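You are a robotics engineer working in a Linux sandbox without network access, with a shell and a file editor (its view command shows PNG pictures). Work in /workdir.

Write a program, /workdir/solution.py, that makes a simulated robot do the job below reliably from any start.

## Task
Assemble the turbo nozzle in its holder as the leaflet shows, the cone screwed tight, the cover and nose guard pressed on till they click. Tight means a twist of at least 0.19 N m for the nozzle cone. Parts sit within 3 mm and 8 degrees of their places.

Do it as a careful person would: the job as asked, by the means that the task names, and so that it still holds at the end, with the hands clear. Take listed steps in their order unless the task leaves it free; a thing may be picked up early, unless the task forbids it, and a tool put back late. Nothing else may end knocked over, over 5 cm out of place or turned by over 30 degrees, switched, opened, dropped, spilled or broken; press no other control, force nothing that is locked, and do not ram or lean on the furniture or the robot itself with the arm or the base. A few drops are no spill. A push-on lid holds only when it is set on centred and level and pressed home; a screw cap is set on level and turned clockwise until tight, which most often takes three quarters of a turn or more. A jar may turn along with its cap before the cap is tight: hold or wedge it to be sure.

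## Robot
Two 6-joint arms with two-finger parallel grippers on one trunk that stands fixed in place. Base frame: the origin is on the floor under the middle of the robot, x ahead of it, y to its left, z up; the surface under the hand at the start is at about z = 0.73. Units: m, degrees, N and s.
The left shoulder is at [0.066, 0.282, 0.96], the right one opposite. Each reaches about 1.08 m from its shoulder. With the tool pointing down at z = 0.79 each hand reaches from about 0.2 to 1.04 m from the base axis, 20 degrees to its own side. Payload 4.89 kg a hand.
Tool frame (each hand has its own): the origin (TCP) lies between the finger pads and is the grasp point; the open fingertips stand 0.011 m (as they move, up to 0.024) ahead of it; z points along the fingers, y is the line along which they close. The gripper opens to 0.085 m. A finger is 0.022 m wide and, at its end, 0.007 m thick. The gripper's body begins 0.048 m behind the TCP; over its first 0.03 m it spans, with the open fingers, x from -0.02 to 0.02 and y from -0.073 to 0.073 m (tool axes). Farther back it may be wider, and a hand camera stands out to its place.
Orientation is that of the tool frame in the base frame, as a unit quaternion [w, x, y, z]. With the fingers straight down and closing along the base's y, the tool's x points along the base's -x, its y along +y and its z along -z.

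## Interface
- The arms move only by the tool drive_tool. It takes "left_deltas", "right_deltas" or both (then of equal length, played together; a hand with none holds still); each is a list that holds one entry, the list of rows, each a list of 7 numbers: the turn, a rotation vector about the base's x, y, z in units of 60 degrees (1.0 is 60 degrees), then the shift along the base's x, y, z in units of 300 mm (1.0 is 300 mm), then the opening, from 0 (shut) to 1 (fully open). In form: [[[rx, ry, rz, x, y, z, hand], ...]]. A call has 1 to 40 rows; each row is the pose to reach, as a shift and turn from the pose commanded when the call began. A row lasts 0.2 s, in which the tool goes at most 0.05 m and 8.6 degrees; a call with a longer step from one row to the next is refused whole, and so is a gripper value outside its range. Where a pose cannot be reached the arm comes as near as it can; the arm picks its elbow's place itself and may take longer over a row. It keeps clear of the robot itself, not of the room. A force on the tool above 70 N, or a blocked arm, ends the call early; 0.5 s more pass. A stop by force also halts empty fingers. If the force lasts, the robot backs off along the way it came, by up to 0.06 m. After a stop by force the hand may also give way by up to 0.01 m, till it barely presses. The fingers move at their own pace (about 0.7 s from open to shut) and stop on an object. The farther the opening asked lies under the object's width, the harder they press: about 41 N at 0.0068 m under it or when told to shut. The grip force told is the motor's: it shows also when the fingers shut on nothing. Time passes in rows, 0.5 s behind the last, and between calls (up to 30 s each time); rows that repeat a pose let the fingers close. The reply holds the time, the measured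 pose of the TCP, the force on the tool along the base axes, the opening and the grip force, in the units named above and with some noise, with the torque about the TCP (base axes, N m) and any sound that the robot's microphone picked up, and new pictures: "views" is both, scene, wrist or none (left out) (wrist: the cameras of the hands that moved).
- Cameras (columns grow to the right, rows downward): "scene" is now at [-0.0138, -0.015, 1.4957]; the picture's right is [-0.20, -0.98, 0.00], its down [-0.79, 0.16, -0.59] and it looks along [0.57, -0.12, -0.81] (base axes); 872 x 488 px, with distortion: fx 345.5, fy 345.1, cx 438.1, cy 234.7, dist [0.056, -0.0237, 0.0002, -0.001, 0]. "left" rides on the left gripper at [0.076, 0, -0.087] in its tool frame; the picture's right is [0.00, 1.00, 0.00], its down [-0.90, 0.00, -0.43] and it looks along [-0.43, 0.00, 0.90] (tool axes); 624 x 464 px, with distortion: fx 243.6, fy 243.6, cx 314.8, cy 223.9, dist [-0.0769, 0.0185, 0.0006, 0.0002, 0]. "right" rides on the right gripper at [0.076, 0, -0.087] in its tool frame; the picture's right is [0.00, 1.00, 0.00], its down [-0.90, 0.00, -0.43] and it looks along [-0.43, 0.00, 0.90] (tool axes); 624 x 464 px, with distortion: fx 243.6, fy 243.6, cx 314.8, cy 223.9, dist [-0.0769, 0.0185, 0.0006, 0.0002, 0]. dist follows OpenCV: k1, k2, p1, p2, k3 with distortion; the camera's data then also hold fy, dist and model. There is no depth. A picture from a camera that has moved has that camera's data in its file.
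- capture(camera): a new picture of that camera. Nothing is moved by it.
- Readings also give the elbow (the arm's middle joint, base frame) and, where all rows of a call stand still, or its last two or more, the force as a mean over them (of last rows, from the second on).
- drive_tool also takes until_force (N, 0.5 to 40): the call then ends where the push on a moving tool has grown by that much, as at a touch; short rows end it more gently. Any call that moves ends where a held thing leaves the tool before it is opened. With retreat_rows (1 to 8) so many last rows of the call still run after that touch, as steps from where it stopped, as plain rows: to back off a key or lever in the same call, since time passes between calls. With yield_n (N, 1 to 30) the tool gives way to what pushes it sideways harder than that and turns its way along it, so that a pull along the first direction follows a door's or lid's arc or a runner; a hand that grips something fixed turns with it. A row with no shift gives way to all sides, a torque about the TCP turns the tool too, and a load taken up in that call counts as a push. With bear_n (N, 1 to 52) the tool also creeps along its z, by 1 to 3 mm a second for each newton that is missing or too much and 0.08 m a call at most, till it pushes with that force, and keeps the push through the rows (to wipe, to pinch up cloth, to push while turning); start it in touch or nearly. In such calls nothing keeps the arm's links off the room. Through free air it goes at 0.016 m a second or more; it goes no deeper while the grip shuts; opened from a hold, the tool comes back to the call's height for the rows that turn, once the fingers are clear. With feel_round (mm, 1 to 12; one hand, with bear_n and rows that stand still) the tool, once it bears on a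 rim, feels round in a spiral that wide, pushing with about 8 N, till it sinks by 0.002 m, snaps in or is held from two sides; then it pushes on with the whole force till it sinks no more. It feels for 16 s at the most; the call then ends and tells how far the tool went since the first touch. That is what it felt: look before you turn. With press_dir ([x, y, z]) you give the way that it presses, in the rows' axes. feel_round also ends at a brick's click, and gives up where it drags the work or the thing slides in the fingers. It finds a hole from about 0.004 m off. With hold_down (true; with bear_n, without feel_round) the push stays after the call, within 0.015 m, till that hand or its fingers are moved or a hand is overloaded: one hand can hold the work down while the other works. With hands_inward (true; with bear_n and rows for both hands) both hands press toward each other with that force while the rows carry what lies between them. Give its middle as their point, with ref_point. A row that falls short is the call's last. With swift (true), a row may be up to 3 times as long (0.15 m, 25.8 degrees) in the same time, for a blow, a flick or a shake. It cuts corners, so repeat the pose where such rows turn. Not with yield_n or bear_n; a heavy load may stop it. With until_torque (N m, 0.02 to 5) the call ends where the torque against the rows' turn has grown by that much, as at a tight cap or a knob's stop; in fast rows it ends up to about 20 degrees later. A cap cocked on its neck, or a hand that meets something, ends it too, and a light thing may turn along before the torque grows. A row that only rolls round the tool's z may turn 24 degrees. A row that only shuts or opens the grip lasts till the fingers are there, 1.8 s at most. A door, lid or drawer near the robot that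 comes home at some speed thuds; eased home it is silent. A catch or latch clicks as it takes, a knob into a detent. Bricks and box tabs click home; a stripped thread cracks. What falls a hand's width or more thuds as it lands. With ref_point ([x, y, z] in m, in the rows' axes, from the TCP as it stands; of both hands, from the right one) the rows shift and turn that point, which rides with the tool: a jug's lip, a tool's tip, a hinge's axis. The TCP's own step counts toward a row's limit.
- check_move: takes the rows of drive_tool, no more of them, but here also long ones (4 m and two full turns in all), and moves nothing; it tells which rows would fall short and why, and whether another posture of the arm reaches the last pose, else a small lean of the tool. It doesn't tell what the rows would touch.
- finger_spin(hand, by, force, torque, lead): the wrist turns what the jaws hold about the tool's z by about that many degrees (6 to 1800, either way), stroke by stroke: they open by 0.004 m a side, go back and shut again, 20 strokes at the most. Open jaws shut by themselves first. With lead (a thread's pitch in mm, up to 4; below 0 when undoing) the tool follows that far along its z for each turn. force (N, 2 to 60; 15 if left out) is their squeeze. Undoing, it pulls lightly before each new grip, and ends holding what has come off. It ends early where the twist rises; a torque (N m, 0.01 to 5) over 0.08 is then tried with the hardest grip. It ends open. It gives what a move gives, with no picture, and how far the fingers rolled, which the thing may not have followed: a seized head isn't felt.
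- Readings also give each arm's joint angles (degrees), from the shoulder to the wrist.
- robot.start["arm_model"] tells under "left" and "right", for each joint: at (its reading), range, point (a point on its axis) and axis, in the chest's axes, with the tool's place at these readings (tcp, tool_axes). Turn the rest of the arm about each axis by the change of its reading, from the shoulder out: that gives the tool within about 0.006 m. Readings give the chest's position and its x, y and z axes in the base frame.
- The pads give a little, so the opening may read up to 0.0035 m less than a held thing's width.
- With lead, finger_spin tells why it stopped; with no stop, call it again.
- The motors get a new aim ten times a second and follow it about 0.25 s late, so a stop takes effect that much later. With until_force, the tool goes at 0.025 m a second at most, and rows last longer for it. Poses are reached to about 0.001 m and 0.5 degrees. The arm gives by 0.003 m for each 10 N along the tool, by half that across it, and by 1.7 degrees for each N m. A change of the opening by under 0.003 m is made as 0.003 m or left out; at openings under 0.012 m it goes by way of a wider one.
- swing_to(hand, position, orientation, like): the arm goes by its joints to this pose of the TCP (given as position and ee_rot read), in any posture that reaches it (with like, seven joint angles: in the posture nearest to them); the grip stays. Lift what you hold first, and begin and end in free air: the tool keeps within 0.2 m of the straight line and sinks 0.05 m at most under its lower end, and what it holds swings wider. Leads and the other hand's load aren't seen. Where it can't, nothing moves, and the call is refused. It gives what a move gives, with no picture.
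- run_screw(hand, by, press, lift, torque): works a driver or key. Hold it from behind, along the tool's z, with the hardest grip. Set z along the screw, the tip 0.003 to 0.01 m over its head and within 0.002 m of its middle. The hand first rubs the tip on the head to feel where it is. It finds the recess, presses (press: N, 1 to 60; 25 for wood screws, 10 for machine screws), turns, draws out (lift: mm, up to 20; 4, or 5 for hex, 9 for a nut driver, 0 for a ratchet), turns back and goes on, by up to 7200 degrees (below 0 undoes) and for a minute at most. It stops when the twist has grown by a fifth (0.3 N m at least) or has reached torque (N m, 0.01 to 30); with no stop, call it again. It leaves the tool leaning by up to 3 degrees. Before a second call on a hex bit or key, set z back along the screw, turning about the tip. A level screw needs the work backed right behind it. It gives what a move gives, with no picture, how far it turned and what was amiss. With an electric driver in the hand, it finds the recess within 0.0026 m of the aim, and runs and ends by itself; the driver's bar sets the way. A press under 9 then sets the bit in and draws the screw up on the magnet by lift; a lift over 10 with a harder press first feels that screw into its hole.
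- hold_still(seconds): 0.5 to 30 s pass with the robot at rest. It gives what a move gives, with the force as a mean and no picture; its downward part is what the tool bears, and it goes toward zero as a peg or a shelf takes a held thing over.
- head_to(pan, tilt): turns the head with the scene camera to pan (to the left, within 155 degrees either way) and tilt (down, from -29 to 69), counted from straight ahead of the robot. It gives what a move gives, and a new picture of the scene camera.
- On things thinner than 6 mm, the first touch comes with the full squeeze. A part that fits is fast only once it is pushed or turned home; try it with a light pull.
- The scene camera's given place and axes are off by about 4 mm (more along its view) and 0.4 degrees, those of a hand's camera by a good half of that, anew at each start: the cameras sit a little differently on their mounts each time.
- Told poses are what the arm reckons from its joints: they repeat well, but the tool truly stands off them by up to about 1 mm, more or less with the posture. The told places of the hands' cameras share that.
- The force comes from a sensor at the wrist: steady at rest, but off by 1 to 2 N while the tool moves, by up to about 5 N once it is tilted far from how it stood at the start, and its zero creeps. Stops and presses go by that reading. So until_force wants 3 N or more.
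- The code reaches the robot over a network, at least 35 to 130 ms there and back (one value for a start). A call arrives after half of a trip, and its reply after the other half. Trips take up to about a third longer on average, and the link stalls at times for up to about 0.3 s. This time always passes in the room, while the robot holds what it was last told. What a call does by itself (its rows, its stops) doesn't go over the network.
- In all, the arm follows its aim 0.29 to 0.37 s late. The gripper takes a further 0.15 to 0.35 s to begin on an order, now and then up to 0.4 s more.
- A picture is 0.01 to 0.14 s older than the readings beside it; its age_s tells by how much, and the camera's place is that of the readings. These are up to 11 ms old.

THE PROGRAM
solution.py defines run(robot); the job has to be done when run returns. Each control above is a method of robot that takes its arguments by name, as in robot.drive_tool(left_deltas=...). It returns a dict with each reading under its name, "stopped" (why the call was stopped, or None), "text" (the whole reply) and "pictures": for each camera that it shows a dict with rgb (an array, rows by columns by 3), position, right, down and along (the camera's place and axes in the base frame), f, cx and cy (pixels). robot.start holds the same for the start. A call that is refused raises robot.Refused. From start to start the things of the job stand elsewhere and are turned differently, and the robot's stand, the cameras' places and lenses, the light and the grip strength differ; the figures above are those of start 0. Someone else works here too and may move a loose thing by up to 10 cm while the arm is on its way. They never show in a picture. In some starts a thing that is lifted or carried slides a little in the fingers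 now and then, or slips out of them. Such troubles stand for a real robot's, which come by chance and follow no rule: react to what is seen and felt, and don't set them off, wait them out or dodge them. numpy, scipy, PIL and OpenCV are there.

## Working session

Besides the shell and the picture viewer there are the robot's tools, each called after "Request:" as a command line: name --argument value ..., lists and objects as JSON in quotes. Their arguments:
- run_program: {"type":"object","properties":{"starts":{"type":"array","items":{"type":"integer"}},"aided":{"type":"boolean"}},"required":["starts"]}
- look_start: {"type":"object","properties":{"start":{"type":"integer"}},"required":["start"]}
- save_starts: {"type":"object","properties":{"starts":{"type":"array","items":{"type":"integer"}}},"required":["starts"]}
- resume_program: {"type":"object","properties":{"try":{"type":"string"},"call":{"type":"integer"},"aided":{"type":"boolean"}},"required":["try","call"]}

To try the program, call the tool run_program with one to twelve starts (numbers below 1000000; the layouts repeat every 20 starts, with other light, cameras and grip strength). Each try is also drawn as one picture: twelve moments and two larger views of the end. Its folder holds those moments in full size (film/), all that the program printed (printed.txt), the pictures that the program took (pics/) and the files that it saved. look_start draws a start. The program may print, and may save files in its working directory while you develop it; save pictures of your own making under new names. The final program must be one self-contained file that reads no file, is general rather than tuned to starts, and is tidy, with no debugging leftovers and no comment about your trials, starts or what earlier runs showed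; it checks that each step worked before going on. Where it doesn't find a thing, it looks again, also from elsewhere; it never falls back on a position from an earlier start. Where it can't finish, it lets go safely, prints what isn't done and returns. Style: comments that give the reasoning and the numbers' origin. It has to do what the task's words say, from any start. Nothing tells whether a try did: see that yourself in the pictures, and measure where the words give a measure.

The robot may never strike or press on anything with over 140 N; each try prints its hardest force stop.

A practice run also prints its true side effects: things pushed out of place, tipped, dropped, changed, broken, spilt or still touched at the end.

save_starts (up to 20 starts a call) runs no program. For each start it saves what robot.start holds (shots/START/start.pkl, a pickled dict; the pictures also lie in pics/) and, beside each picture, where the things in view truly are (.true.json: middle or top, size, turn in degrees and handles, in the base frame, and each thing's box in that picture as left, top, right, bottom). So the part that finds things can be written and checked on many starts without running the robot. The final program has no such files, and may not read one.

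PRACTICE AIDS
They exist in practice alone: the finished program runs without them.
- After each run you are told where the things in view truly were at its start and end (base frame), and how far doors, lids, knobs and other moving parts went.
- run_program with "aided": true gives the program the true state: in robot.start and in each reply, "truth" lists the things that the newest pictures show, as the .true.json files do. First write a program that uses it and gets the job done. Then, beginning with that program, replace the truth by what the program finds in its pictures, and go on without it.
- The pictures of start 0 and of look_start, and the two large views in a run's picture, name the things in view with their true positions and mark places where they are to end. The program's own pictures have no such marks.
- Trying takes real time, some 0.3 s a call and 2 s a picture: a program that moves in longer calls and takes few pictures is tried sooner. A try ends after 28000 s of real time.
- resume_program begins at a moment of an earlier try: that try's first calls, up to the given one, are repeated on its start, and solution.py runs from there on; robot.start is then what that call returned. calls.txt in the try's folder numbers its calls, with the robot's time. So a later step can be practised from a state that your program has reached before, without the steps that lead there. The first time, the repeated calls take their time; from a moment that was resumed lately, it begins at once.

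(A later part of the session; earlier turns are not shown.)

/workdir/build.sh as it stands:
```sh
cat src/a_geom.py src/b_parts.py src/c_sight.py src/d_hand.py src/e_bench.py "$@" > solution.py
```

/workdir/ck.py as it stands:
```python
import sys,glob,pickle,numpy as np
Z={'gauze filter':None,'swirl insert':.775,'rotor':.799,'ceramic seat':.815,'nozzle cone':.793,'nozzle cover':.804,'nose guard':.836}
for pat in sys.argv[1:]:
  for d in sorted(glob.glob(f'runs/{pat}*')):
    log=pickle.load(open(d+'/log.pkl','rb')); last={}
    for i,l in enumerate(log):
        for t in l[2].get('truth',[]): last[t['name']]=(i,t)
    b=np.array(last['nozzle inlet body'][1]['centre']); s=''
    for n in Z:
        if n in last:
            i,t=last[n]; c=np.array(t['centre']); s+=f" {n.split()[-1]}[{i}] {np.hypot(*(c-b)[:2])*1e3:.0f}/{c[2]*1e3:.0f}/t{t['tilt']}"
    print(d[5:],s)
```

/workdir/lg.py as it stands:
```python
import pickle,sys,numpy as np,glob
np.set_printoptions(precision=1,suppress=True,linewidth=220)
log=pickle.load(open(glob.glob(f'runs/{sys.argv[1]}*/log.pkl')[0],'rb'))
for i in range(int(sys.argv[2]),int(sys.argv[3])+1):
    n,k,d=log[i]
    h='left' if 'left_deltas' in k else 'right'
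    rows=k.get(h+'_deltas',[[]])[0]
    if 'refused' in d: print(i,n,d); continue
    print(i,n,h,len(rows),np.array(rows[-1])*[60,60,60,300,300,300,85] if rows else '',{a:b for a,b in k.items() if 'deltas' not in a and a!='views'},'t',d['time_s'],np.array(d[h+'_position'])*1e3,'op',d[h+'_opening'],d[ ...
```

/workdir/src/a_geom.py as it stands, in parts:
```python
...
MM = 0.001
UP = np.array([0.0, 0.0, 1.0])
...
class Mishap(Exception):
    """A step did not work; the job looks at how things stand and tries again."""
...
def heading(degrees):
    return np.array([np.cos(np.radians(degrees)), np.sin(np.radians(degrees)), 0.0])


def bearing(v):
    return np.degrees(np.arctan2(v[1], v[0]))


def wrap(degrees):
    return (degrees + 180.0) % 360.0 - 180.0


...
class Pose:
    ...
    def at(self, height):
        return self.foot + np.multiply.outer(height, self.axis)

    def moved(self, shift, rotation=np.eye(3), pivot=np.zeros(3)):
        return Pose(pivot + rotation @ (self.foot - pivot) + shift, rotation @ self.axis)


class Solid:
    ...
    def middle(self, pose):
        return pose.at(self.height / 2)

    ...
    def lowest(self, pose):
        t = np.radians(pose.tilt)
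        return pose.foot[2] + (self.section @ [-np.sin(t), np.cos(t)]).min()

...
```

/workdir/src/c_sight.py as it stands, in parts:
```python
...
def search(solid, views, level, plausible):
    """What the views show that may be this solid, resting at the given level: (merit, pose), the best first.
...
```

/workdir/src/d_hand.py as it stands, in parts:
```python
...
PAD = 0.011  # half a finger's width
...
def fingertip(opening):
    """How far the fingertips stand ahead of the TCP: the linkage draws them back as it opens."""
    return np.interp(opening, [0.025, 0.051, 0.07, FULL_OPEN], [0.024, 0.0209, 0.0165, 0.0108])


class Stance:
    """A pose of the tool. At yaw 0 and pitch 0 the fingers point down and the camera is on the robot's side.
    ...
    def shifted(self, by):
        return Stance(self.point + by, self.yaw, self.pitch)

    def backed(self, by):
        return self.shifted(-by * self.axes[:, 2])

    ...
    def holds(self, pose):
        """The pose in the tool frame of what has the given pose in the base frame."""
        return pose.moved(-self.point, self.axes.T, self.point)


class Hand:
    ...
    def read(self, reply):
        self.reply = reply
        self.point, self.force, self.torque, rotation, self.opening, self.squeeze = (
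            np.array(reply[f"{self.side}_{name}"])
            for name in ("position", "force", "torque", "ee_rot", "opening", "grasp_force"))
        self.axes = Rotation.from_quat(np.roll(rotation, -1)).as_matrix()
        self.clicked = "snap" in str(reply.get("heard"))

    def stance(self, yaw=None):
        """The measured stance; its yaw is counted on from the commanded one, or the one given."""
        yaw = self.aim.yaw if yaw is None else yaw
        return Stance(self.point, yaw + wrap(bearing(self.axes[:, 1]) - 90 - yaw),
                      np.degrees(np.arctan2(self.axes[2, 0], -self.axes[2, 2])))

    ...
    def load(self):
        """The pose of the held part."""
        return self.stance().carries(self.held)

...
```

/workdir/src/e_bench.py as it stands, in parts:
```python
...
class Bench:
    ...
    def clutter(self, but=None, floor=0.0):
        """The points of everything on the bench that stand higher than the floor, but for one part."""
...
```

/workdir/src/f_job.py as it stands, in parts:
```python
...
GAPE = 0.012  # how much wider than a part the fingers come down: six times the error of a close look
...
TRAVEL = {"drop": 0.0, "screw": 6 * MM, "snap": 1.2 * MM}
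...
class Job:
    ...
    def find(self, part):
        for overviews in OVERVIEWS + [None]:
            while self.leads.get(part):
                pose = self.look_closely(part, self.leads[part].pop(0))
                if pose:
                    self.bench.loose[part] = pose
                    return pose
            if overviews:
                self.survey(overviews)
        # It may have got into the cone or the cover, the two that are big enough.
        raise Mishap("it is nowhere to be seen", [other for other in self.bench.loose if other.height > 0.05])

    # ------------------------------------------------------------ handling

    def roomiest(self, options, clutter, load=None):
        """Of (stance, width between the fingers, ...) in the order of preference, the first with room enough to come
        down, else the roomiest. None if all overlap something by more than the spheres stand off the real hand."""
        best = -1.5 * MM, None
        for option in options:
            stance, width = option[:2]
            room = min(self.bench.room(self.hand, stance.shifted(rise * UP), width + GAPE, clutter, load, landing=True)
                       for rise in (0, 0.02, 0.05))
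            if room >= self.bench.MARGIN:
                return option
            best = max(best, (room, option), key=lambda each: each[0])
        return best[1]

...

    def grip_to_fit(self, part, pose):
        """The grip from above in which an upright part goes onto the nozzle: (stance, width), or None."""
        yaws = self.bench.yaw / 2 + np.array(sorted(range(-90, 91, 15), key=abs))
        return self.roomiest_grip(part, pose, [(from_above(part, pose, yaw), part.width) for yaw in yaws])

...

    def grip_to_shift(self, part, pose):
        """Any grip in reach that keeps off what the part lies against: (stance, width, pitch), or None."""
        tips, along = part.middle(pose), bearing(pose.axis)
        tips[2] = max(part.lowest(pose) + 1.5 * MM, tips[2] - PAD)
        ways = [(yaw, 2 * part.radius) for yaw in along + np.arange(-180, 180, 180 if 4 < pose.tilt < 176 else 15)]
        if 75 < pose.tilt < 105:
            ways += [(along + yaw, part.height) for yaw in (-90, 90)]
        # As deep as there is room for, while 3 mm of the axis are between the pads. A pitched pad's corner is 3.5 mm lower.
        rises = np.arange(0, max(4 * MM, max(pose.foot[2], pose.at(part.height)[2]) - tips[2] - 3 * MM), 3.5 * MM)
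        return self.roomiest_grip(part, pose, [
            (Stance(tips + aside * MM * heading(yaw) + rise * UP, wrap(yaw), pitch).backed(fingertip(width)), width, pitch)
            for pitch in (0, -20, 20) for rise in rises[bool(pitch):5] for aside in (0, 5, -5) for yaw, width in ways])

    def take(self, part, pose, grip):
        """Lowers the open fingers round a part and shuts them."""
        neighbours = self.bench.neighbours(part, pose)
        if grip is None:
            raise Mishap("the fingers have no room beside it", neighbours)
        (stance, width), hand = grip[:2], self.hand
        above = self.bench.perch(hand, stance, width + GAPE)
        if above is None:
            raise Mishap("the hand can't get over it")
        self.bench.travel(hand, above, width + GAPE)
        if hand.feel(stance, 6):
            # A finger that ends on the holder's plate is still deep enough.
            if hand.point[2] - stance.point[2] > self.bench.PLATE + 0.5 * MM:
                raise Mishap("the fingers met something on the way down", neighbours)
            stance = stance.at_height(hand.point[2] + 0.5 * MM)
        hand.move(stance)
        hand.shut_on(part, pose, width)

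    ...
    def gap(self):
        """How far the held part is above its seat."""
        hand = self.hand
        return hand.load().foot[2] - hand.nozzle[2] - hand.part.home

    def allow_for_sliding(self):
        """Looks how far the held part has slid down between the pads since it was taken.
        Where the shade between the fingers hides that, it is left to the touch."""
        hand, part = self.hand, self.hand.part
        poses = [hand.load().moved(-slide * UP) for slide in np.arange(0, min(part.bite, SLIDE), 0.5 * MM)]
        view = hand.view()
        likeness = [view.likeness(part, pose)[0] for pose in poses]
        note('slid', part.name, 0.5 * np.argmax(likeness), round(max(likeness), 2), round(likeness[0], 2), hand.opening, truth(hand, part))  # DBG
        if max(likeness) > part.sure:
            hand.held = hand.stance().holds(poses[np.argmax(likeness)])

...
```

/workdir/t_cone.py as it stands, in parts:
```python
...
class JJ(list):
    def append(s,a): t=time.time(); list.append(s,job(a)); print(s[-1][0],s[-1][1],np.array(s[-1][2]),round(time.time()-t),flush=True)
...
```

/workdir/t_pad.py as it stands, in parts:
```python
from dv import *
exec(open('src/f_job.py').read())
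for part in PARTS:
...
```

```bash
cd /workdir && python3 - <<'E'
def sub(f,a,b):
    s=open(f).read(); assert s.count(a)==1,(f,a,s.count(a)); open(f,'w').write(s.replace(a,b))
F='src/f_job.py'
sub(F,'''        raise Mishap("it is nowhere to be seen", [other for other in self.bench.loose if other.height > 0.05])
''','''        hollow = [other for other in self.bench.loose if other.height > 0.05 and other is not part]
        raise Mishap("it is nowhere to be seen", hollow)
''')
E
sh build.sh src/f_job.py devlog2.py
```

```text
(no output)
```

Request:
run_program --starts '[78,82,83,84,85,86,87,88,89,90,91,92]' --aided true

```text
start 78: the program ran to its end; ended at 713 s after 254 calls; force stops 0; side effects: none; picture: runs/041_start78/film.png
truly, at the start (base frame, m): gauze filter middle [0.709, -0.163, 0.742], turned 156.0 degrees; swirl insert middle [0.669, 0.088, 0.741], turned -54.0 degrees; rotor middle [0.52, -0.15, 0.748], turned 46.0 degrees; ceramic seat middle [0.628, 0.017, 0.734], turned 90.0 degrees; nozzle cone middle [0.598, -0.086, 0.749], turned -80.0 degrees; nozzle cover middle [0.515, -0.001, 0.752], turned 53.0 degrees; nose guard middle [0.663, -0.24, 0.736], turned 135.0 degrees; nozzle inlet body middle [0.655, -0.07, 0.751], turned -90.0 degrees; yellow tray middle [0.655, 0.26, 0.741], turned -90.0 degrees; leaflet middle [0.857, -0.11, 0.863], turned -92.0 degrees
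truly, at the end (base frame, m): gauze filter middle [0.655, -0.07, 0.764], turned 153.0 degrees; swirl insert middle [0.655, -0.07, 0.775], turned -56.0 degrees; ceramic seat middle [0.655, -0.07, 0.815], turned 88.0 degrees; nozzle cone middle [0.655, -0.07, 0.793], turned 98.0 degrees; nozzle cover middle [0.655, -0.07, 0.804], turned -127.0 degrees; nose guard middle [0.655, -0.07, 0.836], turned 135.0 degrees; new piston middle [0.595, 0.535, 0.752], turned -90.0 degrees
The nozzle is assembled.

start 82: the program ran to its end; ended at 699 s after 240 calls; force stops 0; side effects: none; picture: runs/041_start82/film.png
truly, at the start (base frame, m): gauze filter middle [0.571, -0.115, 0.742], turned 155.0 degrees; swirl insert middle [0.552, 0.055, 0.741], turned 172.0 degrees; rotor middle [0.776, -0.078, 0.748], turned -66.0 degrees; ceramic seat middle [0.652, 0.083, 0.734], turned 21.0 degrees; nozzle cone middle [0.697, 0.199, 0.749], turned -54.0 degrees; nozzle cover middle [0.751, 0.041, 0.752], turned 122.0 degrees; nose guard middle [0.559, -0.164, 0.736], turned -130.0 degrees; nozzle inlet body middle [0.655, -0.02, 0.751], turned -90.0 degrees; yellow tray middle [0.655, 0.31, 0.741], turned -90.0 degrees; leaflet middle [0.909, -0.03, 0.863], turned -90.0 degrees
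truly, at the end (base frame, m): nozzle cone middle [0.655, -0.02, 0.793], turned -30.0 degrees; nozzle cover middle [0.655, -0.02, 0.804], turned -123.0 degrees; nose guard middle [0.655, -0.02, 0.836], turned -129.0 degrees; new piston middle [0.595, 0.585, 0.752], turned -90.0 degrees
The nozzle is assembled.

start 83: the program ran to its end; ended at 698 s after 237 calls; force stops 0; side effects: none; picture: runs/041_start83/film.png
truly, at the start (base frame, m): gauze filter middle [0.516, -0.2, 0.742], turned 157.0 degrees; swirl insert middle [0.643, -0.057, 0.741], turned 97.0 degrees; rotor middle [0.633, -0.142, 0.748], turned 40.0 degrees; ceramic seat middle [0.688, 0.015, 0.734], turned -58.0 degrees; nozzle cone middle [0.561, -0.128, 0.749], turned 33.0 degrees; nozzle cover middle [0.599, -0.245, 0.752], turned 87.0 degrees; nose guard middle [0.788, -0.028, 0.736], turned 72.0 degrees; yellow tray middle [0.705, 0.21, 0.741], turned -90.0 degrees; nozzle inlet body middle [0.705, -0.12, 0.751], turned -90.0 degrees; leaflet middle [0.955, -0.115, 0.863], turned -83.0 degrees
truly, at the end (base frame, m): swirl insert middle [0.705, -0.12, 0.775], turned 95.0 degrees; rotor middle [0.705, -0.12, 0.799], turned 37.0 degrees; ceramic seat middle [0.705, -0.12, 0.815], turned -61.0 degrees; nozzle cone middle [0.705, -0.12, 0.793], turned -2.0 degrees; nozzle cover middle [0.705, -0.12, 0.804], turned -94.0 degrees; nose guard middle [0.705, -0.12, 0.836], turned 72.0 degrees; new piston middle [0.645, 0.485, 0.752], turned -90.0 degrees
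The nozzle is assembled.

start 84: the program ran to its end; ended at 863 s after 299 calls; force stops 0; side effects: none; picture: runs/041_start84/film.png
truly, at the start (base frame, m): gauze filter middle [0.564, 0.078, 0.742], turned 29.0 degrees; swirl insert middle [0.65, -0.055, 0.741], turned 82.0 degrees; rotor middle [0.655, 0.135, 0.748], turned -106.0 degrees; ceramic seat middle [0.607, 0.127, 0.734], turned 169.0 degrees; nozzle cone middle [0.806, 0.11, 0.749], turned -114.0 degrees; nozzle cover middle [0.665, -0.176, 0.752], turned 127.0 degrees; nose guard middle [0.749, -0.06, 0.736], turned 172.0 degrees; yellow tray middle [0.705, 0.36, 0.741], turned -90.0 degrees; nozzle inlet body middle [0.705, 0.03, 0.751], turned -90.0 degrees; leaflet middle [0.97, 0.06, 0.863], turned -89.0 degrees; new piston middle [0.645, 0.635, 0.752], turned -90.0 degrees
truly, at the end (base frame, m): swirl insert middle [0.705, 0.03, 0.775], turned 80.0 degrees; rotor middle [0.704, 0.03, 0.799], turned -106.0 degrees; ceramic seat middle [0.705, 0.03, 0.815], turned 166.0 degrees; nozzle cone middle [0.705, 0.03, 0.793], turned 75.0 degrees; nozzle cover middle [0.705, 0.03, 0.804], turned 98.0 degrees; nose guard middle [0.705, 0.03, 0.836], turned 173.0 degrees; new piston middle [0.645, 0.635, 0.752], turned -90.0 degrees
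nozzle cone: it slipped out of the fingers; trying again.
nozzle cone: it jams before it is down; trying again.
The nozzle is assembled.

start 85: the program ran to its end; ended at 911 s after 294 calls; force stops 0; side effects: none; picture: runs/041_start85/film.png
truly, at the start (base frame, m): gauze filter middle [0.655, -0.058, 0.742], turned 125.0 degrees; swirl insert middle [0.858, 0.141, 0.741], turned 38.0 degrees; rotor middle [0.587, 0.002, 0.748], turned 7.0 degrees; ceramic seat middle [0.794, 0.12, 0.734], turned -178.0 degrees; nozzle cone middle [0.83, -0.142, 0.749], turned -110.0 degrees; nozzle cover middle [0.821, -0.283, 0.752], turned -76.0 degrees; nose guard middle [0.624, -0.134, 0.736], turned 69.0 degrees; yellow tray middle [0.755, 0.26, 0.741], turned -90.0 degrees; nozzle inlet body middle [0.755, -0.07, 0.751], turned -90.0 degrees
truly, at the end (base frame, m): nozzle cone middle [0.755, -0.07, 0.793], turned -109.0 degrees; nozzle cover middle [0.755, -0.07, 0.804], turned -157.0 degrees; nose guard middle [0.755, -0.07, 0.836], turned 44.0 degrees; new piston middle [0.695, 0.535, 0.752], turned -90.0 degrees
truly, parts that move: light switch rocker turns from -7 (shut) to 7 (open) degrees: 7 at the start, 7 to 7 on the way, 7 at the end
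nozzle cover: it slipped out of the fingers; trying again.
nozzle cover: it slipped out of the fingers; trying again.
The nozzle is assembled.

start 86: the program ran to its end; ended at 697 s after 239 calls; force stops 0; side effects: none; picture: runs/041_start86/film.png
truly, at the start (base frame, m): gauze filter middle [0.691, 0.113, 0.742], turned -71.0 degrees; swirl insert middle [0.666, -0.065, 0.741], turned 57.0 degrees; rotor middle [0.505, -0.305, 0.748], turned 64.0 degrees; ceramic seat middle [0.364, -0.098, 0.734], turned -67.0 degrees; nozzle cone middle [0.428, 0.065, 0.749], turned -122.0 degrees; nozzle cover middle [0.616, -0.27, 0.752], turned -48.0 degrees; nose guard middle [0.506, -0.148, 0.736], turned 31.0 degrees; yellow tray middle [0.605, 0.21, 0.741], turned -90.0 degrees; nozzle inlet body middle [0.605, -0.12, 0.751], turned -90.0 degrees; leaflet middle [0.879, 0.37, 0.863], turned -90.0 degrees; leaflet middle [0.879, -0.12, 0.863], turned -90.0 degrees; new piston middle [0.545, 0.485, 0.752], turned -90.0 degrees
truly, at the end (base frame, m): swirl insert middle [0.605, -0.12, 0.775], turned 54.0 degrees; rotor middle [0.605, -0.12, 0.799], turned 61.0 degrees; nozzle cone middle [0.605, -0.12, 0.793], turned -144.0 degrees; nozzle cover middle [0.605, -0.12, 0.804], turned 120.0 degrees; nose guard middle [0.605, -0.12, 0.836], turned 31.0 degrees; new piston middle [0.545, 0.485, 0.752], turned -90.0 degrees; rusty piston middle [0.705, 0.555, 0.752], turned -90.0 degrees
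The nozzle is assembled.

start 87: the program ran to its end; ended at 907 s after 284 calls; force stops 0; side effects: none; picture: runs/041_start87/film.png
truly, at the start (base frame, m): gauze filter middle [0.637, 0.067, 0.742], turned 172.0 degrees; swirl insert middle [0.841, 0.019, 0.741], turned -86.0 degrees; rotor middle [0.756, 0.208, 0.748], turned 153.0 degrees; ceramic seat middle [0.675, -0.005, 0.734], turned -41.0 degrees; nozzle cone middle [0.724, -0.141, 0.749], turned -28.0 degrees; nozzle cover middle [0.793, 0.085, 0.752], turned -37.0 degrees; nose guard middle [0.857, -0.034, 0.736], turned 80.0 degrees; yellow tray middle [0.755, 0.31, 0.741], turned -90.0 degrees; nozzle inlet body middle [0.755, -0.02, 0.751], turned -90.0 degrees; new piston middle [0.695, 0.585, 0.752], turned -90.0 degrees; leaflet middle [1.029, 0.47, 0.863], turned -90.0 degrees
truly, at the end (base frame, m): nozzle cone middle [0.755, -0.02, 0.793], turned -46.0 degrees; nozzle cover middle [0.755, -0.02, 0.804], turned -123.0 degrees; nose guard middle [0.755, -0.02, 0.836], turned 80.0 degrees; new piston middle [0.695, 0.585, 0.752], turned -90.0 degrees
nozzle cover: it slipped out of the fingers; trying again.
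The nozzle is assembled.

start 88: the program ran to its end; ended at 804 s after 261 calls; force stops 0; side effects: none; picture: runs/041_start88/film.png
truly, at the start (base frame, m): gauze filter middle [0.749, 0.066, 0.742], turned 138.0 degrees; swirl insert middle [0.833, -0.079, 0.741], turned 154.0 degrees; rotor middle [0.803, 0.146, 0.748], turned 110.0 degrees; ceramic seat middle [0.707, -0.187, 0.734], turned -5.0 degrees; nozzle cone middle [0.658, -0.143, 0.749], turned -95.0 degrees; nozzle cover middle [0.506, -0.017, 0.752], turned 78.0 degrees; nose guard middle [0.597, -0.002, 0.736], turned -89.0 degrees; nozzle inlet body middle [0.732, -0.053, 0.751], turned -135.0 degrees
truly, at the end (base frame, m): swirl insert middle [0.732, -0.053, 0.775], turned 152.0 degrees; rotor middle [0.732, -0.053, 0.799], turned 107.0 degrees; ceramic seat middle [0.732, -0.053, 0.815], turned -8.0 degrees; nozzle cone middle [0.732, -0.053, 0.793], turned -62.0 degrees; nozzle cover middle [0.732, -0.053, 0.804], turned 120.0 degrees; nose guard middle [0.732, -0.053, 0.836], turned -89.0 degrees
truly, parts that move: light switch rocker turns from -7 (shut) to 7 (open) degrees: 7 at the start, 7 to 7 on the way, 7 at the end
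swirl insert: the fingers did not get hold of it; trying again.
The nozzle is assembled.

start 89: the program ran to its end; ended at 779 s after 256 calls; force stops 0; side effects: none; picture: runs/041_start89/film.png
truly, at the start (base frame, m): gauze filter middle [0.803, 0.131, 0.742], turned -116.0 degrees; swirl insert middle [0.722, -0.065, 0.741], turned 35.0 degrees; rotor middle [0.631, -0.073, 0.748], turned -65.0 degrees; ceramic seat middle [0.577, -0.076, 0.734], turned -14.0 degrees; nozzle cone middle [0.887, 0.072, 0.749], turned 131.0 degrees; nozzle cover middle [0.714, -0.151, 0.752], turned -40.0 degrees; nose guard middle [0.654, -0.028, 0.736], turned -136.0 degrees; nozzle inlet body middle [0.803, 0.018, 0.751], turned -135.0 degrees; leaflet middle [1.012, -0.137, 0.863], turned -138.0 degrees
truly, at the end (base frame, m): nozzle cone middle [0.803, 0.017, 0.793], turned -27.0 degrees; nozzle cover middle [0.803, 0.017, 0.804], turned 99.0 degrees; nose guard middle [0.803, 0.017, 0.836], turned -136.0 degrees
The nozzle is assembled.

start 90: the program ran to its end; ended at 775 s after 264 calls; force stops 0; side effects: none; picture: runs/041_start90/film.png
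truly, at the start (base frame, m): gauze filter middle [0.614, -0.101, 0.742], turned -134.0 degrees; swirl insert middle [0.847, -0.131, 0.741], turned 155.0 degrees; rotor middle [0.619, -0.152, 0.748], turned -90.0 degrees; ceramic seat middle [0.769, -0.098, 0.734], turned 59.0 degrees; nozzle cone middle [0.684, 0.073, 0.749], turned 62.0 degrees; nozzle cover middle [0.705, -0.218, 0.752], turned -78.0 degrees; nose guard middle [0.837, -0.303, 0.736], turned -147.0 degrees; yellow tray middle [0.705, 0.26, 0.741], turned -90.0 degrees; nozzle inlet body middle [0.705, -0.07, 0.751], turned -90.0 degrees
truly, at the end (base frame, m): gauze filter middle [0.705, -0.07, 0.764], turned -144.0 degrees; swirl insert middle [0.705, -0.07, 0.775], turned 142.0 degrees; rotor middle [0.705, -0.07, 0.799], turned -93.0 degrees; ceramic seat middle [0.705, -0.07, 0.815], turned 56.0 degrees; nozzle cone middle [0.705, -0.07, 0.793], turned -107.0 degrees; nozzle cover middle [0.705, -0.07, 0.804], turned 86.0 degrees; nose guard middle [0.705, -0.07, 0.836], turned -147.0 degrees; new piston middle [0.645, 0.535, 0.752], turned -90.0 degrees
truly, parts that move: light switch rocker turns from -7 (shut) to 7 (open) degrees: 7 at the start, 7 to 7 on the way, 7 at the end
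The nozzle is assembled.

start 91: the program ran to its end; ended at 717 s after 256 calls; force stops 0; side effects: none; picture: runs/041_start91/film.png
truly, at the start (base frame, m): gauze filter middle [0.483, -0.055, 0.742], turned -84.0 degrees; swirl insert middle [0.698, 0.03, 0.741], turned 154.0 degrees; rotor middle [0.707, 0.175, 0.748], turned 65.0 degrees; ceramic seat middle [0.535, 0.023, 0.734], turned 155.0 degrees; nozzle cone middle [0.578, 0.197, 0.749], turned -176.0 degrees; nozzle cover middle [0.612, -0.2, 0.752], turned 20.0 degrees; nose guard middle [0.714, -0.167, 0.736], turned -45.0 degrees; yellow tray middle [0.605, 0.36, 0.741], turned -90.0 degrees; nozzle inlet body middle [0.605, 0.03, 0.751], turned -90.0 degrees; leaflet middle [0.865, 0.038, 0.863], turned -91.0 degrees
truly, at the end (base frame, m): swirl insert middle [0.605, 0.03, 0.775], turned 151.0 degrees; rotor middle [0.605, 0.03, 0.799], turned 62.0 degrees; ceramic seat middle [0.605, 0.03, 0.815], turned 151.0 degrees; nozzle cone middle [0.605, 0.03, 0.793], turned 1.0 degrees; nozzle cover middle [0.605, 0.03, 0.804], turned -172.0 degrees; nose guard middle [0.605, 0.03, 0.836], turned -45.0 degrees; new piston middle [0.545, 0.635, 0.752], turned -90.0 degrees; yellow tray middle [0.605, 0.36, 0.741], turned -90.0 degrees
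truly, parts that move: light switch rocker turns from -7 (shut) to 7 (open) degrees: 7 at the start, 7 to 7 on the way, 7 at the end
The nozzle is assembled.

start 92: the program ran to its end; ended at 753 s after 261 calls; force stops 0; side effects: none; picture: runs/041_start92/film.png
truly, at the start (base frame, m): gauze filter middle [0.861, 0.168, 0.742], turned -1.0 degrees; swirl insert middle [0.838, -0.073, 0.741], turned -39.0 degrees; rotor middle [0.693, -0.066, 0.748], turned -169.0 degrees; ceramic seat middle [0.581, -0.022, 0.734], turned 79.0 degrees; nozzle cone middle [0.845, 0.061, 0.749], turned -70.0 degrees; nozzle cover middle [0.721, -0.14, 0.752], turned -12.0 degrees; nose guard middle [0.81, -0.2, 0.736], turned 17.0 degrees; yellow tray middle [0.755, 0.31, 0.741], turned -90.0 degrees; nozzle inlet body middle [0.755, -0.02, 0.751], turned -90.0 degrees; new piston middle [0.695, 0.585, 0.752], turned -90.0 degrees
truly, at the end (base frame, m): swirl insert middle [0.755, -0.02, 0.775], turned -41.0 degrees; rotor middle [0.755, -0.02, 0.799], turned -171.0 degrees; nozzle cone middle [0.755, -0.02, 0.793], turned -21.0 degrees; nozzle cover middle [0.755, -0.02, 0.804], turned 150.0 degrees; nose guard middle [0.755, -0.02, 0.836], turned 17.0 degrees; new piston middle [0.695, 0.585, 0.752], turned -90.0 degrees
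The nozzle is assembled.
```

```bash
cd /workdir; python3 ck.py 041 | cut -c1-220 | awk '{$1=$1};1' | sed 's/\[[0-9]*\]//g'; python3 sm.py 041 | cut -c1-150; grep -A40 "MISHAP nozzle cone: it slipped" runs/041_start84/notes.txt | grep -v survey | cut -c1-140
```

```text
041_start78 filter 0/764/t0 insert 0/775/t0 rotor 0/799/t0 seat 0/815/t0 cone 0/793/t0 cover 0/804/t0 guard 0/836/t0
041_start82 filter 0/764/t0 insert 0/775/t0 rotor 0/799/t0 seat 0/815/t0 cone 0/793/t0 cover 0/804/t0 guard 0/836/t0
041_start83 filter 0/764/t0 insert 0/775/t0 rotor 0/799/t0 seat 0/815/t0 cone 0/793/t0 cover 0/804/t0 guard 0/836/t0
041_start84 filter 0/764/t0 insert 0/775/t0 rotor 1/799/t0 seat 0/815/t0 cone 0/793/t0 cover 0/804/t0 guard 0/836/t0
041_start85 filter 0/764/t0 insert 0/775/t0 rotor 0/799/t0 seat 0/815/t0 cone 0/793/t0 cover 0/804/t0 guard 0/836/t0
041_start86 filter 0/764/t0 insert 0/775/t0 rotor 0/799/t0 seat 1/815/t0 cone 0/793/t0 cover 0/804/t0 guard 0/836/t0
041_start87 filter 0/764/t0 insert 0/775/t0 rotor 1/799/t0 seat 0/815/t0 cone 0/793/t0 cover 0/804/t0 guard 0/836/t0
041_start88 filter 0/764/t0 insert 0/775/t0 rotor 0/799/t0 seat 0/815/t0 cone 0/793/t0 cover 0/804/t0 guard 0/836/t0
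041_start89 filter 1/764/t0 insert 0/775/t0 rotor 1/799/t0 seat 1/815/t0 cone 0/793/t0 cover 0/804/t0 guard 0/836/t0
041_start90 filter 0/764/t0 insert 0/775/t0 rotor 0/799/t0 seat 0/815/t0 cone 0/793/t0 cover 0/804/t0 guard 0/836/t0
041_start91 filter 0/764/t0 insert 0/775/t0 rotor 0/799/t0 seat 0/815/t0 cone 0/793/t0 cover 0/804/t0 guard 0/836/t0
041_start92 filter 0/764/t0 insert 0/775/t0 rotor 0/799/t0 seat 0/815/t0 cone 0/793/t0 cover 0/804/t0 guard 0/836/t0
== runs/041_start78 [249]
   [106] propped 0.31 [598.35 -86.07 749.98] tilt 102 -80
== runs/041_start82 [235]
== runs/041_start83 [232]
== runs/041_start84 [294]
   [130] MISHAP nozzle cone: it slipped out of the fingers []
   [205] MISHAP nozzle cone: it jams before it is down []
   [210] sits nozzle cone 0.36 [ 0.11 -0.34 -0.95] T(705 30 793 t0 y75)
== runs/041_start85 [289]
   [191] MISHAP nozzle cover: it slipped out of the fingers []
   [207] MISHAP nozzle cover: it slipped out of the fingers []
   [262] seen nose guard 0.02 [ 636.73 -151.43  745.  ] tilt 90 -34 dz 0 T(547 -103 736 t0 y44)
== runs/041_start86 [234]
== runs/041_start87 [279]
   [59] seen swirl insert 0 [822.79   4.71 742.8 ] tilt 90 -142 dz -0.1 T(814 -36 741 t0 y-74)
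   [141] slid nozzle cone 2 0.45 0.3 0.0416 T(755 -19 875 t0 y-53) off[-0. -0.  3.] dt-1
   [220] MISHAP nozzle cover: it slipped out of the fingers []
== runs/041_start88 [256]
   [63] MISHAP swirl insert: the fingers did not get hold of it []
   [68] askew swirl insert 0.24 [725.58 -53.91 771.18] 19 43 T(900 -83 741 t0 y155)
== runs/041_start89 [251]
== runs/041_start90 [259]
   [42] seen gauze filter 0 [ 599.06 -117.13  742.78] tilt 0 0 dz -0.4 T(639 -34 742 t0 y-142)
== runs/041_start91 [251]
== runs/041_start92 [256]
[130] MISHAP nozzle cone: it slipped out of the fingers []
[135] sits nozzle cone 0.07 [-0.9  -0.57  8.52] T(664 -101 749 t102 y-177)
[135] askew nozzle cone 0.15 [696.2   28.97 797.36] 15 -160 T(664 -101 749 t102 y-177)
[135] sits ceramic seat 0.73 [-0.99 -0.72  0.66] T(704 30 815 t0 y168)
[142] seen nozzle cone 0.48 [ 664.09 -102.22  749.04] tilt 102 117 dz -0.2 T(664 -101 749 t102 y-177)
[142] turning (117, 62, -40)
[147] shut nozzle cone 0.0416 24.7 [2.7 0.1 0.8]
[154] touch [597.82  22.41 754.87] 120 -40 0.5284 [ 1.5  0.7 -1.6]
[159] seen nozzle cone 0.29 [595.06  28.26 762.7 ] tilt 0 0 dz -0.1 T(595 29 764 t0 y-85)
[163] shut nozzle cone 0.0416 23.7 [1.7 0.5 0.8]
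[166] slid nozzle cone 0 0.42 0.42 0.0416 T(705 30 878 t0 y70) off[-1. -0. -1.] dt-0
[169] bears 8.5 [0. 0. 0.] [0.15 0.06] [ 1.  -0.2 -2.3]
[170] stroke 7.5 -85 [ 1.3 -0.3  2.9] [0.   0.2  0.06] 0.0416
[175] shut nozzle cone 0.0416 29.8 [ 1.   2.8 -0.2]
[176] stroke 6.7 -85 [-0.1 -0.1  3.5] [0.   0.13 0.06] 0.0416
[181] shut nozzle cone 0.0416 23.4 [ 1.2  0.3 -0.1]
[182] stroke 5.6 -85 [ 0.6 -0.4  3.5] [-0.01  0.24  0.06] 0.0416
[187] shut nozzle cone 0.0416 29.8 [ 0.9  0.4 -0.4]
[188] stroke 4.6 -85 [3.1 0.  3.7] [-0.02  0.17  0.07] 0.0416
[193] shut nozzle cone 0.0416 24.1 [ 0.6 -0.8  0.3]
[194] stroke 3.7 -85 [-1.1 -3.   3.4] [-0.1   0.18  0.06] 0.0416
[199] shut nozzle cone 0.0416 29.3 [ 0.5  0.8 -0.3]
[200] stroke 2.6 -77 [ 1.4 -0.3  0.4] [ 0.02  0.25 -0.03] 0.0416
[201]   more -79 [-0.02  0.27  0.03]
[202]   more -81 [0.   0.14 0.04]
[203]   more -83 [-0.09  0.16  0.06]
[204]   more -85 [0.01 0.1  0.35]
[205] MISHAP nozzle cone: it jams before it is down []
[210] sits nozzle cone 0.36 [ 0.11 -0.34 -0.95] T(705 30 793 t0 y75)
[214] shut nozzle cone 0.0421 24.3 [ 1.3 -0.8  0.6]
[215] stroke -1.1 -1 [2.7 0.  0.6] [-0.01  0.3  -0.03] 0.0421
[216]   more -3 [-0.04  0.3   0.04]
[217]   more -5 [-0.01  0.13  0.19]
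[218]   more -7 [-0.03  0.22  0.3 ]
[226] seen nozzle cover 0.89 [ 667.67 -175.23  751.66] tilt 102 129 dz 0.4 T(668 -174 752 t102 y89)
[226] turning (-51, -40, 62)
```

```bash
cd /workdir && python3 - <<'E'
import glob,re
for f in sorted(glob.glob('runs/0[34][016789]_*/notes.txt')+glob.glob('runs/041*/notes.txt')):
    L=open(f).read().split('\n')
    for i,l in enumerate(L):
        if 'stroke' in l and 'bears' in L[i-1]:
            j=i; st=[]; mo=[]
            while any(k in L[j] for k in('stroke','more','shut nozzle cone')):
                if 'stroke' in L[j]: st.append(L[j].split()[2])
                if 'more' in L[j]: mo.append(re.search(r'\[(.*)\]',L[j][6:])[1].split()[-1])
                j+=1
            print(f[5:16],L[i-1].split()[2],' '.join(st),'|',' '.join(mo))
E
```

```text
030_start22 6.1 5.2 4.7 3.7 3 2.2 1.3 | 0. 0.02 0.04 0.33
030_start23 6.3 5.5 4.4 3.2 2.5 1.8 1.2 | 0.02 0.01 0.03 0.35
031_start40 5.7 4.6 3.6 2.7 1.9 0.9 0.1 | 0.28 0.31
031_start41 5.7 4.6 3.7 2.7 1.5 0.9 0.2 | 0.1 0.2 0.23 0.29
031_start44 5.7 4.7 3.9 3 2.1 1.2 0.5 | 0.26 0.29
031_start45 5.5 4.4 3.6 2.6 1.9 0.9 0.1 | 0.29
031_start46 5.6 4.6 3.6 2.6 1.7 0.6 -0.4 | 0.01 0.21 0.18 0.18 0.25 0.27 0.29
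031_start47 5.7 4.7 3.7 2.9 1.7 0.9 -0 | 0.06 0.18 0.24 0.28 0.29
031_start48 5.6 4.8 3.9 3.1 2.3 1.3 -0 | 0.26 0.31
031_start50 5.7 4.6 3.7 2.7 1.7 0.6 -0.5 | 0.28 0.29
031_start51 5.8 4.9 3.6 2.6 1.7 0.9 0.2 | 0.25 0.27 0.18 0.18 0.26 0.28 0.32
036_start63 5.8 5.1 4.1 3.6 2.5 1.3 0.6 | 0.02 0.3
036_start64 5.3 4.4 3.5 2.4 1.2 0.3 -1.1 | 0.27 0.27 0.31
036_start65 5.6 4.5 3.7 2.9 2 1.3 0.5 | -0.01 0.32
036_start66 5.5 4.5 4 3.1 1.9 1.1 0.4 | 0.28 0.3
037_start57 5.5 4.6 3.6 2.6 1.8 0.7 -0.2 | 0.25 0.28 0.29
037_start60 5.8 4.6 3.6 2.7 1.7 0.7 -0.1 | 0.26 0.3
037_start61 5.5 4.4 3.6 2.7 1.5 0.4 -0.4 | 0.12 0.3
037_start67 6 4.8 3.9 2.9 1.9 1 0 | 0.12 0.31
037_start68 5.9 4.5 3.7 2.9 1.8 1 0.2 | 0.03 0.29
037_start69 5.7 4.9 3.9 3.1 2.4 1.7 0.9 | 0.03 0.01 0.01 0.32
038_start71 5.6 4.7 4.1 3 2.2 1.4 0.3 | 0.29
038_start72 5.5 4.4 3.6 2.6 1.7 0.8 -0.4 | 0.05 0.25 0.26 0.15 0.28 0.29
039_start74 5.6 4.7 3.7 2.8 2.1 1.3 0.5 | 0.18 0.29
039_start75 5.6 4.5 3.5 2.7 1.7 -0.1 -1.2 | -0.02 0.31
039_start77 5.5 4.4 3.2 2.4 1.1 0.1 -0.9 | 0.25 0.28 0.3
040_start79 5.7 4.8 4 3 2.1 1.3 0.6 | 0.25 0.19 0.13 0.2 0.27 0.3
040_start80 6.5 5.6 4.6 3.6 2.6 1.5 0.7 | 0.25 0.27 0.29
041_start78 5.8 4.6 3.9 3 2.2 1.3 -0 | 0.25 0.27 0.29
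041_start78 5.8 4.6 3.9 3 2.2 1.3 -0 | 0.25 0.27 0.29
041_start82 5.6 4.6 3.8 3.2 2.3 1.4 0.5 | 0.13 0.29
041_start82 5.6 4.6 3.8 3.2 2.3 1.4 0.5 | 0.13 0.29
041_start83 5.5 4.8 3.6 2.2 1 -0 -1 | 0.3
041_start83 5.5 4.8 3.6 2.2 1 -0 -1 | 0.3
041_start84 8.5 7.5 6.7 5.6 4.6 3.7 2.6 | 0.03 0.04 0.06 0.35
041_start84 8.5 7.5 6.7 5.6 4.6 3.7 2.6 | 0.03 0.04 0.06 0.35
041_start85 5.5 4.4 3.6 2.6 1.8 0.5 -0.3 | 0.23 0.26 0.3
041_start85 5.5 4.4 3.6 2.6 1.8 0.5 -0.3 | 0.23 0.26 0.3
041_start86 5.7 4.6 3.6 2.6 1.7 0.9 0.1 | 0.26 0.29
041_start86 5.7 4.6 3.6 2.6 1.7 0.9 0.1 | 0.26 0.29
041_start87 6.7 5.6 4.6 3.8 2.9 1.8 0.9 | -0.07 0.17 0.3
041_start87 6.7 5.6 4.6 3.8 2.9 1.8 0.9 | -0.07 0.17 0.3
041_start88 5.6 4.5 3.6 2.8 1.7 0.8 -0.1 | 0.08 0.3
041_start88 5.6 4.5 3.6 2.8 1.7 0.8 -0.1 | 0.08 0.3
041_start89 5.4 4.3 3.4 2.6 1.6 0.3 -0.4 | 0.13 0.31
041_start89 5.4 4.3 3.4 2.6 1.6 0.3 -0.4 | 0.13 0.31
041_start90 5.7 4.7 3.8 3.1 2.5 1.7 1 | 0.06 0.05 0.27 0.38
041_start90 5.7 4.7 3.8 3.1 2.5 1.7 1 | 0.06 0.05 0.27 0.38
041_start91 5.5 4.4 3.7 2.7 1.6 0.5 -0.5 | 0.28 0.3
041_start91 5.5 4.4 3.7 2.7 1.6 0.5 -0.5 | 0.28 0.3
041_start92 6 5.1 4.3 3.4 2.4 1.6 1.6 | 0.04 0.03 0.03 0.35
041_start92 6 5.1 4.3 3.4 2.4 1.6 1.6 | 0.04 0.03 0.03 0.35
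```

```bash
cd /workdir && python3 - <<'E'
def sub(f,a,b):
    s=open(f).read(); assert s.count(a)==1,(f,a,s.count(a)); open(f,'w').write(s.replace(a,b))
sub('src/f_job.py','''        hand, part = self.hand, self.hand.part
        for _ in range(12):''','''        hand, part = self.hand, self.hand.part
        # It rests on the start of the thread; if it seems to be higher, it has slid down in the fingers.
        hand.held = hand.stance().holds(hand.load().moved(-UP * max(0.0, self.gap() - TRAVEL["screw"])))
        for _ in range(12):''')
E
for x in "041_start85 186 191" "041_start85 203 207" "041_start87 216 220" "041_start84 126 130" "040_start80 165 167" "040_start80 183 187"; do echo $x; python3 lg.py $x | cut -c1-230; done; grep -B3 "MISHAP nozzle cover" runs/041_start8[57]/notes.txt | cut -c1-170
```

```text
041_start85 186 191
186 drive_tool right 10 [  0.    0.    0.    0.1  -0.  -29.9  61.2] {'until_force': 6} t 605.3 [ 819.9 -281.9  761.5] op 0.0612 0.1 F [0.0, 0.1, 1.1] Tz 0.0  
187 drive_tool right 3 [ 0.   0.   0.   0.   0.   0.  61.2] {} t 606.6 [ 819.9 -281.9  761.6] op 0.0612 0.0 F [-0.1, 0.0, 1.2] Tz 0.0  
188 drive_tool right 1 [0. 0. 0. 0. 0. 0. 9.] {} t 608.7 [ 820.  -281.6  761.6] op 0.0231 38.1 F [-0.4, 0.9, 2.1] Tz 0.0  
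189 drive_tool right 8 [ 0.  0.  0.  0.  0. 70.  9.] {} t 611.7 [ 819.8 -281.7  831.5] op 0.0231 38.2 F [0.0, 0.3, -0.2] Tz -0.03  
190 drive_tool right 34 [   0.     0.   -13.7 -176.6  261.7    0.1    9. ] {} t 619.2 [643.4 -21.  831.5] op 0.0231 37.6 F [0.5, -0.2, 0.2] Tz -0.01  
191 drive_tool right 7 [  0.    0.    0.   -0.    0.2 -45.1   9. ] {} t 620.9 [642.9 -20.5 786.9] op 0.0092 0.1 F [-0.1, -0.2, 1.1] Tz 0.0 stopped in row 7 (right hand): the held thing left the tool; the commanded pose is now the 
041_start85 203 207
203 drive_tool right 11 [  0.    0.  -40.6  -0.5  -0.3 -13.8  76. ] {} t 672.5 [708.6  -6.4 808.5] op 0.0764 0.1 F [-0.5, 0.7, 1.0] Tz 0.0  
204 drive_tool right 17 [  0.    0.    0.   -0.1  -0.1 -50.   76. ] {'until_force': 6} t 676.6 [708.1  -6.9 758. ] op 0.0764 0.0 F [-0.3, 0.6, 0.9] Tz 0.0  
205 drive_tool right 3 [ 0.  0.  0.  0.  0.  0. 76.] {} t 677.9 [708.2  -6.9 758.3] op 0.0764 0.0 F [-0.1, 0.5, 0.7] Tz 0.0  
206 drive_tool right 1 [0. 0. 0. 0. 0. 0. 9.] {} t 680.0 [708.6  -7.9 765.7] op 0.0144 17.5 F [-4.5, -5.4, 14.8] Tz -0.02  
207 drive_tool right 4 [ 0.  0.  0.  0.  0. 30.  9.] {} t 682.5 [708.3  -6.7 788.1] op 0.01 3.7 F [-0.4, 0.1, -0.4] Tz -0.01  
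041_start87 216 220
216 drive_tool left 3 [ 0.   0.   0.   0.2  0.9 -2.2 30. ] {} t 738.7 [645.  -18.9 832.5] op 0.03 0.2 F [-0.3, -0.4, 0.2] Tz 0.02  
217 drive_tool left 7 [  0.   0.   0.   0.   0. -20.  30.] {'until_force': 6} t 740.8 [644.9 -18.8 812.1] op 0.03 0.0 F [0.0, -0.7, 0.4] Tz 0.01  
218 drive_tool left 3 [ 0.  0.  0.  0.  0.  0. 30.] {} t 742.2 [645.  -18.8 812.3] op 0.03 0.0 F [0.2, -0.7, 0.5] Tz 0.02  
219 drive_tool left 1 [0. 0. 0. 0. 0. 0. 9.] {} t 743.8 [644.9 -18.9 812.3] op 0.0196 42.2 F [0.2, -0.5, 0.6] Tz 0.02  
220 drive_tool left 14 [  0.   0.   0.   0.   0. 130.   9.] {} t 746.9 [644.6 -18.9 929.5] op 0.0085 0.0 F [0.0, -0.5, -0.4] Tz 0.0 stopped in row 12 (left hand): the held thing left the tool; the commanded pose is now the measure
041_start84 126 130
126 drive_tool left 4 [  0.    0.    0.    0.    0.1 -30.3  54. ] {} t 381.6 [595.   27.8 806.5] op 0.0543 0.1 F [-0.3, -0.3, 0.6] Tz 0.0  
127 drive_tool left 14 [  0.   0.   0.   0.   0. -40.  54.] {'until_force': 6} t 385.1 [595.   27.8 766.4] op 0.0543 0.0 F [-0.5, -0.5, 0.9] Tz 0.0  
128 drive_tool left 3 [ 0.  0.  0.  0.  0.  0. 54.] {} t 386.4 [595.   27.8 766.4] op 0.0543 0.0 F [-0.7, -0.3, 0.9] Tz -0.01  
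129 drive_tool left 1 [ 0.  0.  0.  0.  0.  0. 33.] {} t 387.8 [595.   27.8 766.4] op 0.0421 24.2 F [-1.1, -0.1, 1.3] Tz 0.01  
130 drive_tool left 13 [  0.   0.   0.   0.   0. 120.  33.] {} t 391.5 [595.   28.  886.7] op 0.0335 0.1 F [0.0, 0.1, -0.3] Tz -0.02 stopped in row 13 (left hand): the held thing left the tool; the commanded pose is now the measur
040_start80 165 167
165 drive_tool right 3 [ 0.   0.   0.   0.   0.   0.  53.8] {} t 566.7 [ 535.6 -150.4  761.7] op 0.0541 0.0 F [1.7, 1.1, -0.4] Tz -0.08  
166 drive_tool right 1 [ 0.   0.   0.   0.   0.   0.  32.8] {} t 568.0 [ 535.6 -150.4  761.7] op 0.0421 29.3 F [1.5, 0.7, -0.2] Tz -0.06  
167 drive_tool right 5 [ 0.   0.   0.   0.   0.  40.  32.8] {} t 570.0 [ 535.1 -150.5  801.8] op 0.0333 0.1 F [0.6, 0.6, -1.6] Tz -0.04 stopped in row 5 (right hand): the held thing left the tool; the commanded pose is now the mea
040_start80 183 187
183 drive_tool right 3 [ 0.   0.   0.   0.   0.   0.  53.8] {} t 641.5 [ 542.4 -162.4  761.7] op 0.0541 0.0 F [1.1, 1.2, -0.3] Tz -0.1  
184 drive_tool right 1 [ 0.   0.   0.   0.   0.   0.  32.8] {} t 642.9 [ 542.4 -162.4  761.8] op 0.0416 28.8 F [1.3, 0.7, 0.1] Tz -0.08  
185 drive_tool right 5 [ 0.   0.   0.   0.   0.  40.  32.8] {} t 644.9 [ 542.8 -162.3  801.9] op 0.0416 28.9 F [1.1, 0.9, -3.5] Tz -0.09  
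186 drive_tool right 9 [ 1.9 40.  -0.   0.   0.   0.  32.8] {} t 647.5 [ 542.7 -162.   801.8] op 0.0416 28.8 F [0.4, 1.9, -2.8] Tz 0.0  
187 drive_tool right 18 [  0.    0.  -87.3 -47.4  81.1   0.   32.8] {} t 650.7 [504.3 -96.9 801.5] op 0.0333 0.1 F [0.8, 1.1, -0.9] Tz 0.02 stopped in row 13 (right hand): the held thing left the tool; the commanded pose is now th
runs/041_start85/notes.txt-[184] seen nozzle cover 0.84 [ 820.06 -282.32  752.  ] tilt 102 -76 dz 0.3 T(821 -283 752 t102 y-76)
runs/041_start85/notes.txt-[184] turning None
runs/041_start85/notes.txt-[188] shut nozzle cover 0.0231 38.1 [-0.4  0.9  2.1]
runs/041_start85/notes.txt:[191] MISHAP nozzle cover: it slipped out of the fingers []
--
runs/041_start85/notes.txt-[202] seen nozzle cover 0.89 [708.28  -6.59 751.43] tilt 102 -130 dz -0.2 T(709 -8 751 t102 y125)
runs/041_start85/notes.txt-[202] turning None
runs/041_start85/notes.txt-[206] shut nozzle cover 0.0144 17.5 [-4.5 -5.4 14.8]
runs/041_start85/notes.txt:[207] MISHAP nozzle cover: it slipped out of the fingers []
--
runs/041_start87/notes.txt-[210] touch [640.12 -27.83 750.62] -120 62 -0.1158 [-0.2 -0.2  2.7]
runs/041_start87/notes.txt-[215] seen nozzle cover 0.8 [645.09 -19.19 762.34] tilt 0 0 dz 0.3 T(646 -19 762 t0 y-128)
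runs/041_start87/notes.txt-[219] shut nozzle cover 0.0196 42.2 [ 0.2 -0.5  0.6]
runs/041_start87/notes.txt:[220] MISHAP nozzle cover: it slipped out of the fingers []
```

```bash
cd /workdir && python3 - <<'E'
def sub(f,a,b):
    s=open(f).read(); assert s.count(a)==1,(f,a,s.count(a)); open(f,'w').write(s.replace(a,b))
F='src/f_job.py'
s=open(F).read()
a=s.index('    def roomiest(self'); b=s.index('    def grip_to_fit(')
s=s[:a]+'''    def roomiest(self, options, clutter, load=None, least=-1.5 * MM):
        """Of (stance, width between the fingers, ...) in the order of preference, the first with room enough to come
        down, else the roomiest. None if all have under the least room; the spheres stand 1.5 mm off the real hand."""
        best = least, None
        for option in options:
            stance, width = option[:2]
            room = min(self.bench.room(self.hand, stance.shifted(rise * UP), width + GAPE, clutter, load, landing=True)
                       for rise in (0, 0.02, 0.05))
            if room >= self.bench.MARGIN:
                return option
            best = max(best, (room, option), key=lambda each: each[0])
        return best[1]

    def roomiest_grip(self, part, pose, options, **limit):
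        return self.roomiest(options, self.bench.clutter(but=part, floor=part.lowest(pose) + 1.5 * MM), **limit)

'''+s[b:]
a=s.index('    def grip_to_shift('); b=s.index('    def take(')
s=s[:a]+'''    def grip_to_shift(self, part, pose):
        """Any grip in reach that keeps off what the part lies against: (stance, width, pitch), or None."""
        tips, along = part.middle(pose), bearing(pose.axis)
        tips[2] = max(part.lowest(pose) + 1.5 * MM, tips[2] - PAD)
        # As deep as there is room for, while 3 mm of the axis are between the pads.
        # A step is as much as a pad's corner sinks when the hand is pitched.
        rises = np.arange(0, max(4 * MM, pose.at([0, part.height])[:, 2].max() - tips[2] - 3 * MM), 3.5 * MM)

        def grips(yaws, width):
            return [(Stance(tips + aside * heading(yaw) + rise * UP, yaw, pitch).backed(fingertip(width)), width, pitch)
                    for pitch in (0, -20, 20) for rise in rises[bool(pitch):5]
                    for aside in (0, 5 * MM, -5 * MM) for yaw in wrap(along + np.array(yaws))]

        across = grips(range(-180, 180, 180 if 4 < pose.tilt < 176 else 15), 2 * part.radius)
        # Taken by its ends it may spring out, so that is only for where it lies hard against something.
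        endwise = grips([-90, 90], part.height) if 75 < pose.tilt < 105 else []
        return self.roomiest_grip(part, pose, across, least=2 * MM) or self.roomiest_grip(part, pose, across + endwise)

'''+s[b:]
open(F,'w').write(s)
E
sh build.sh src/f_job.py devlog2.py
```

```text
(no output)
```

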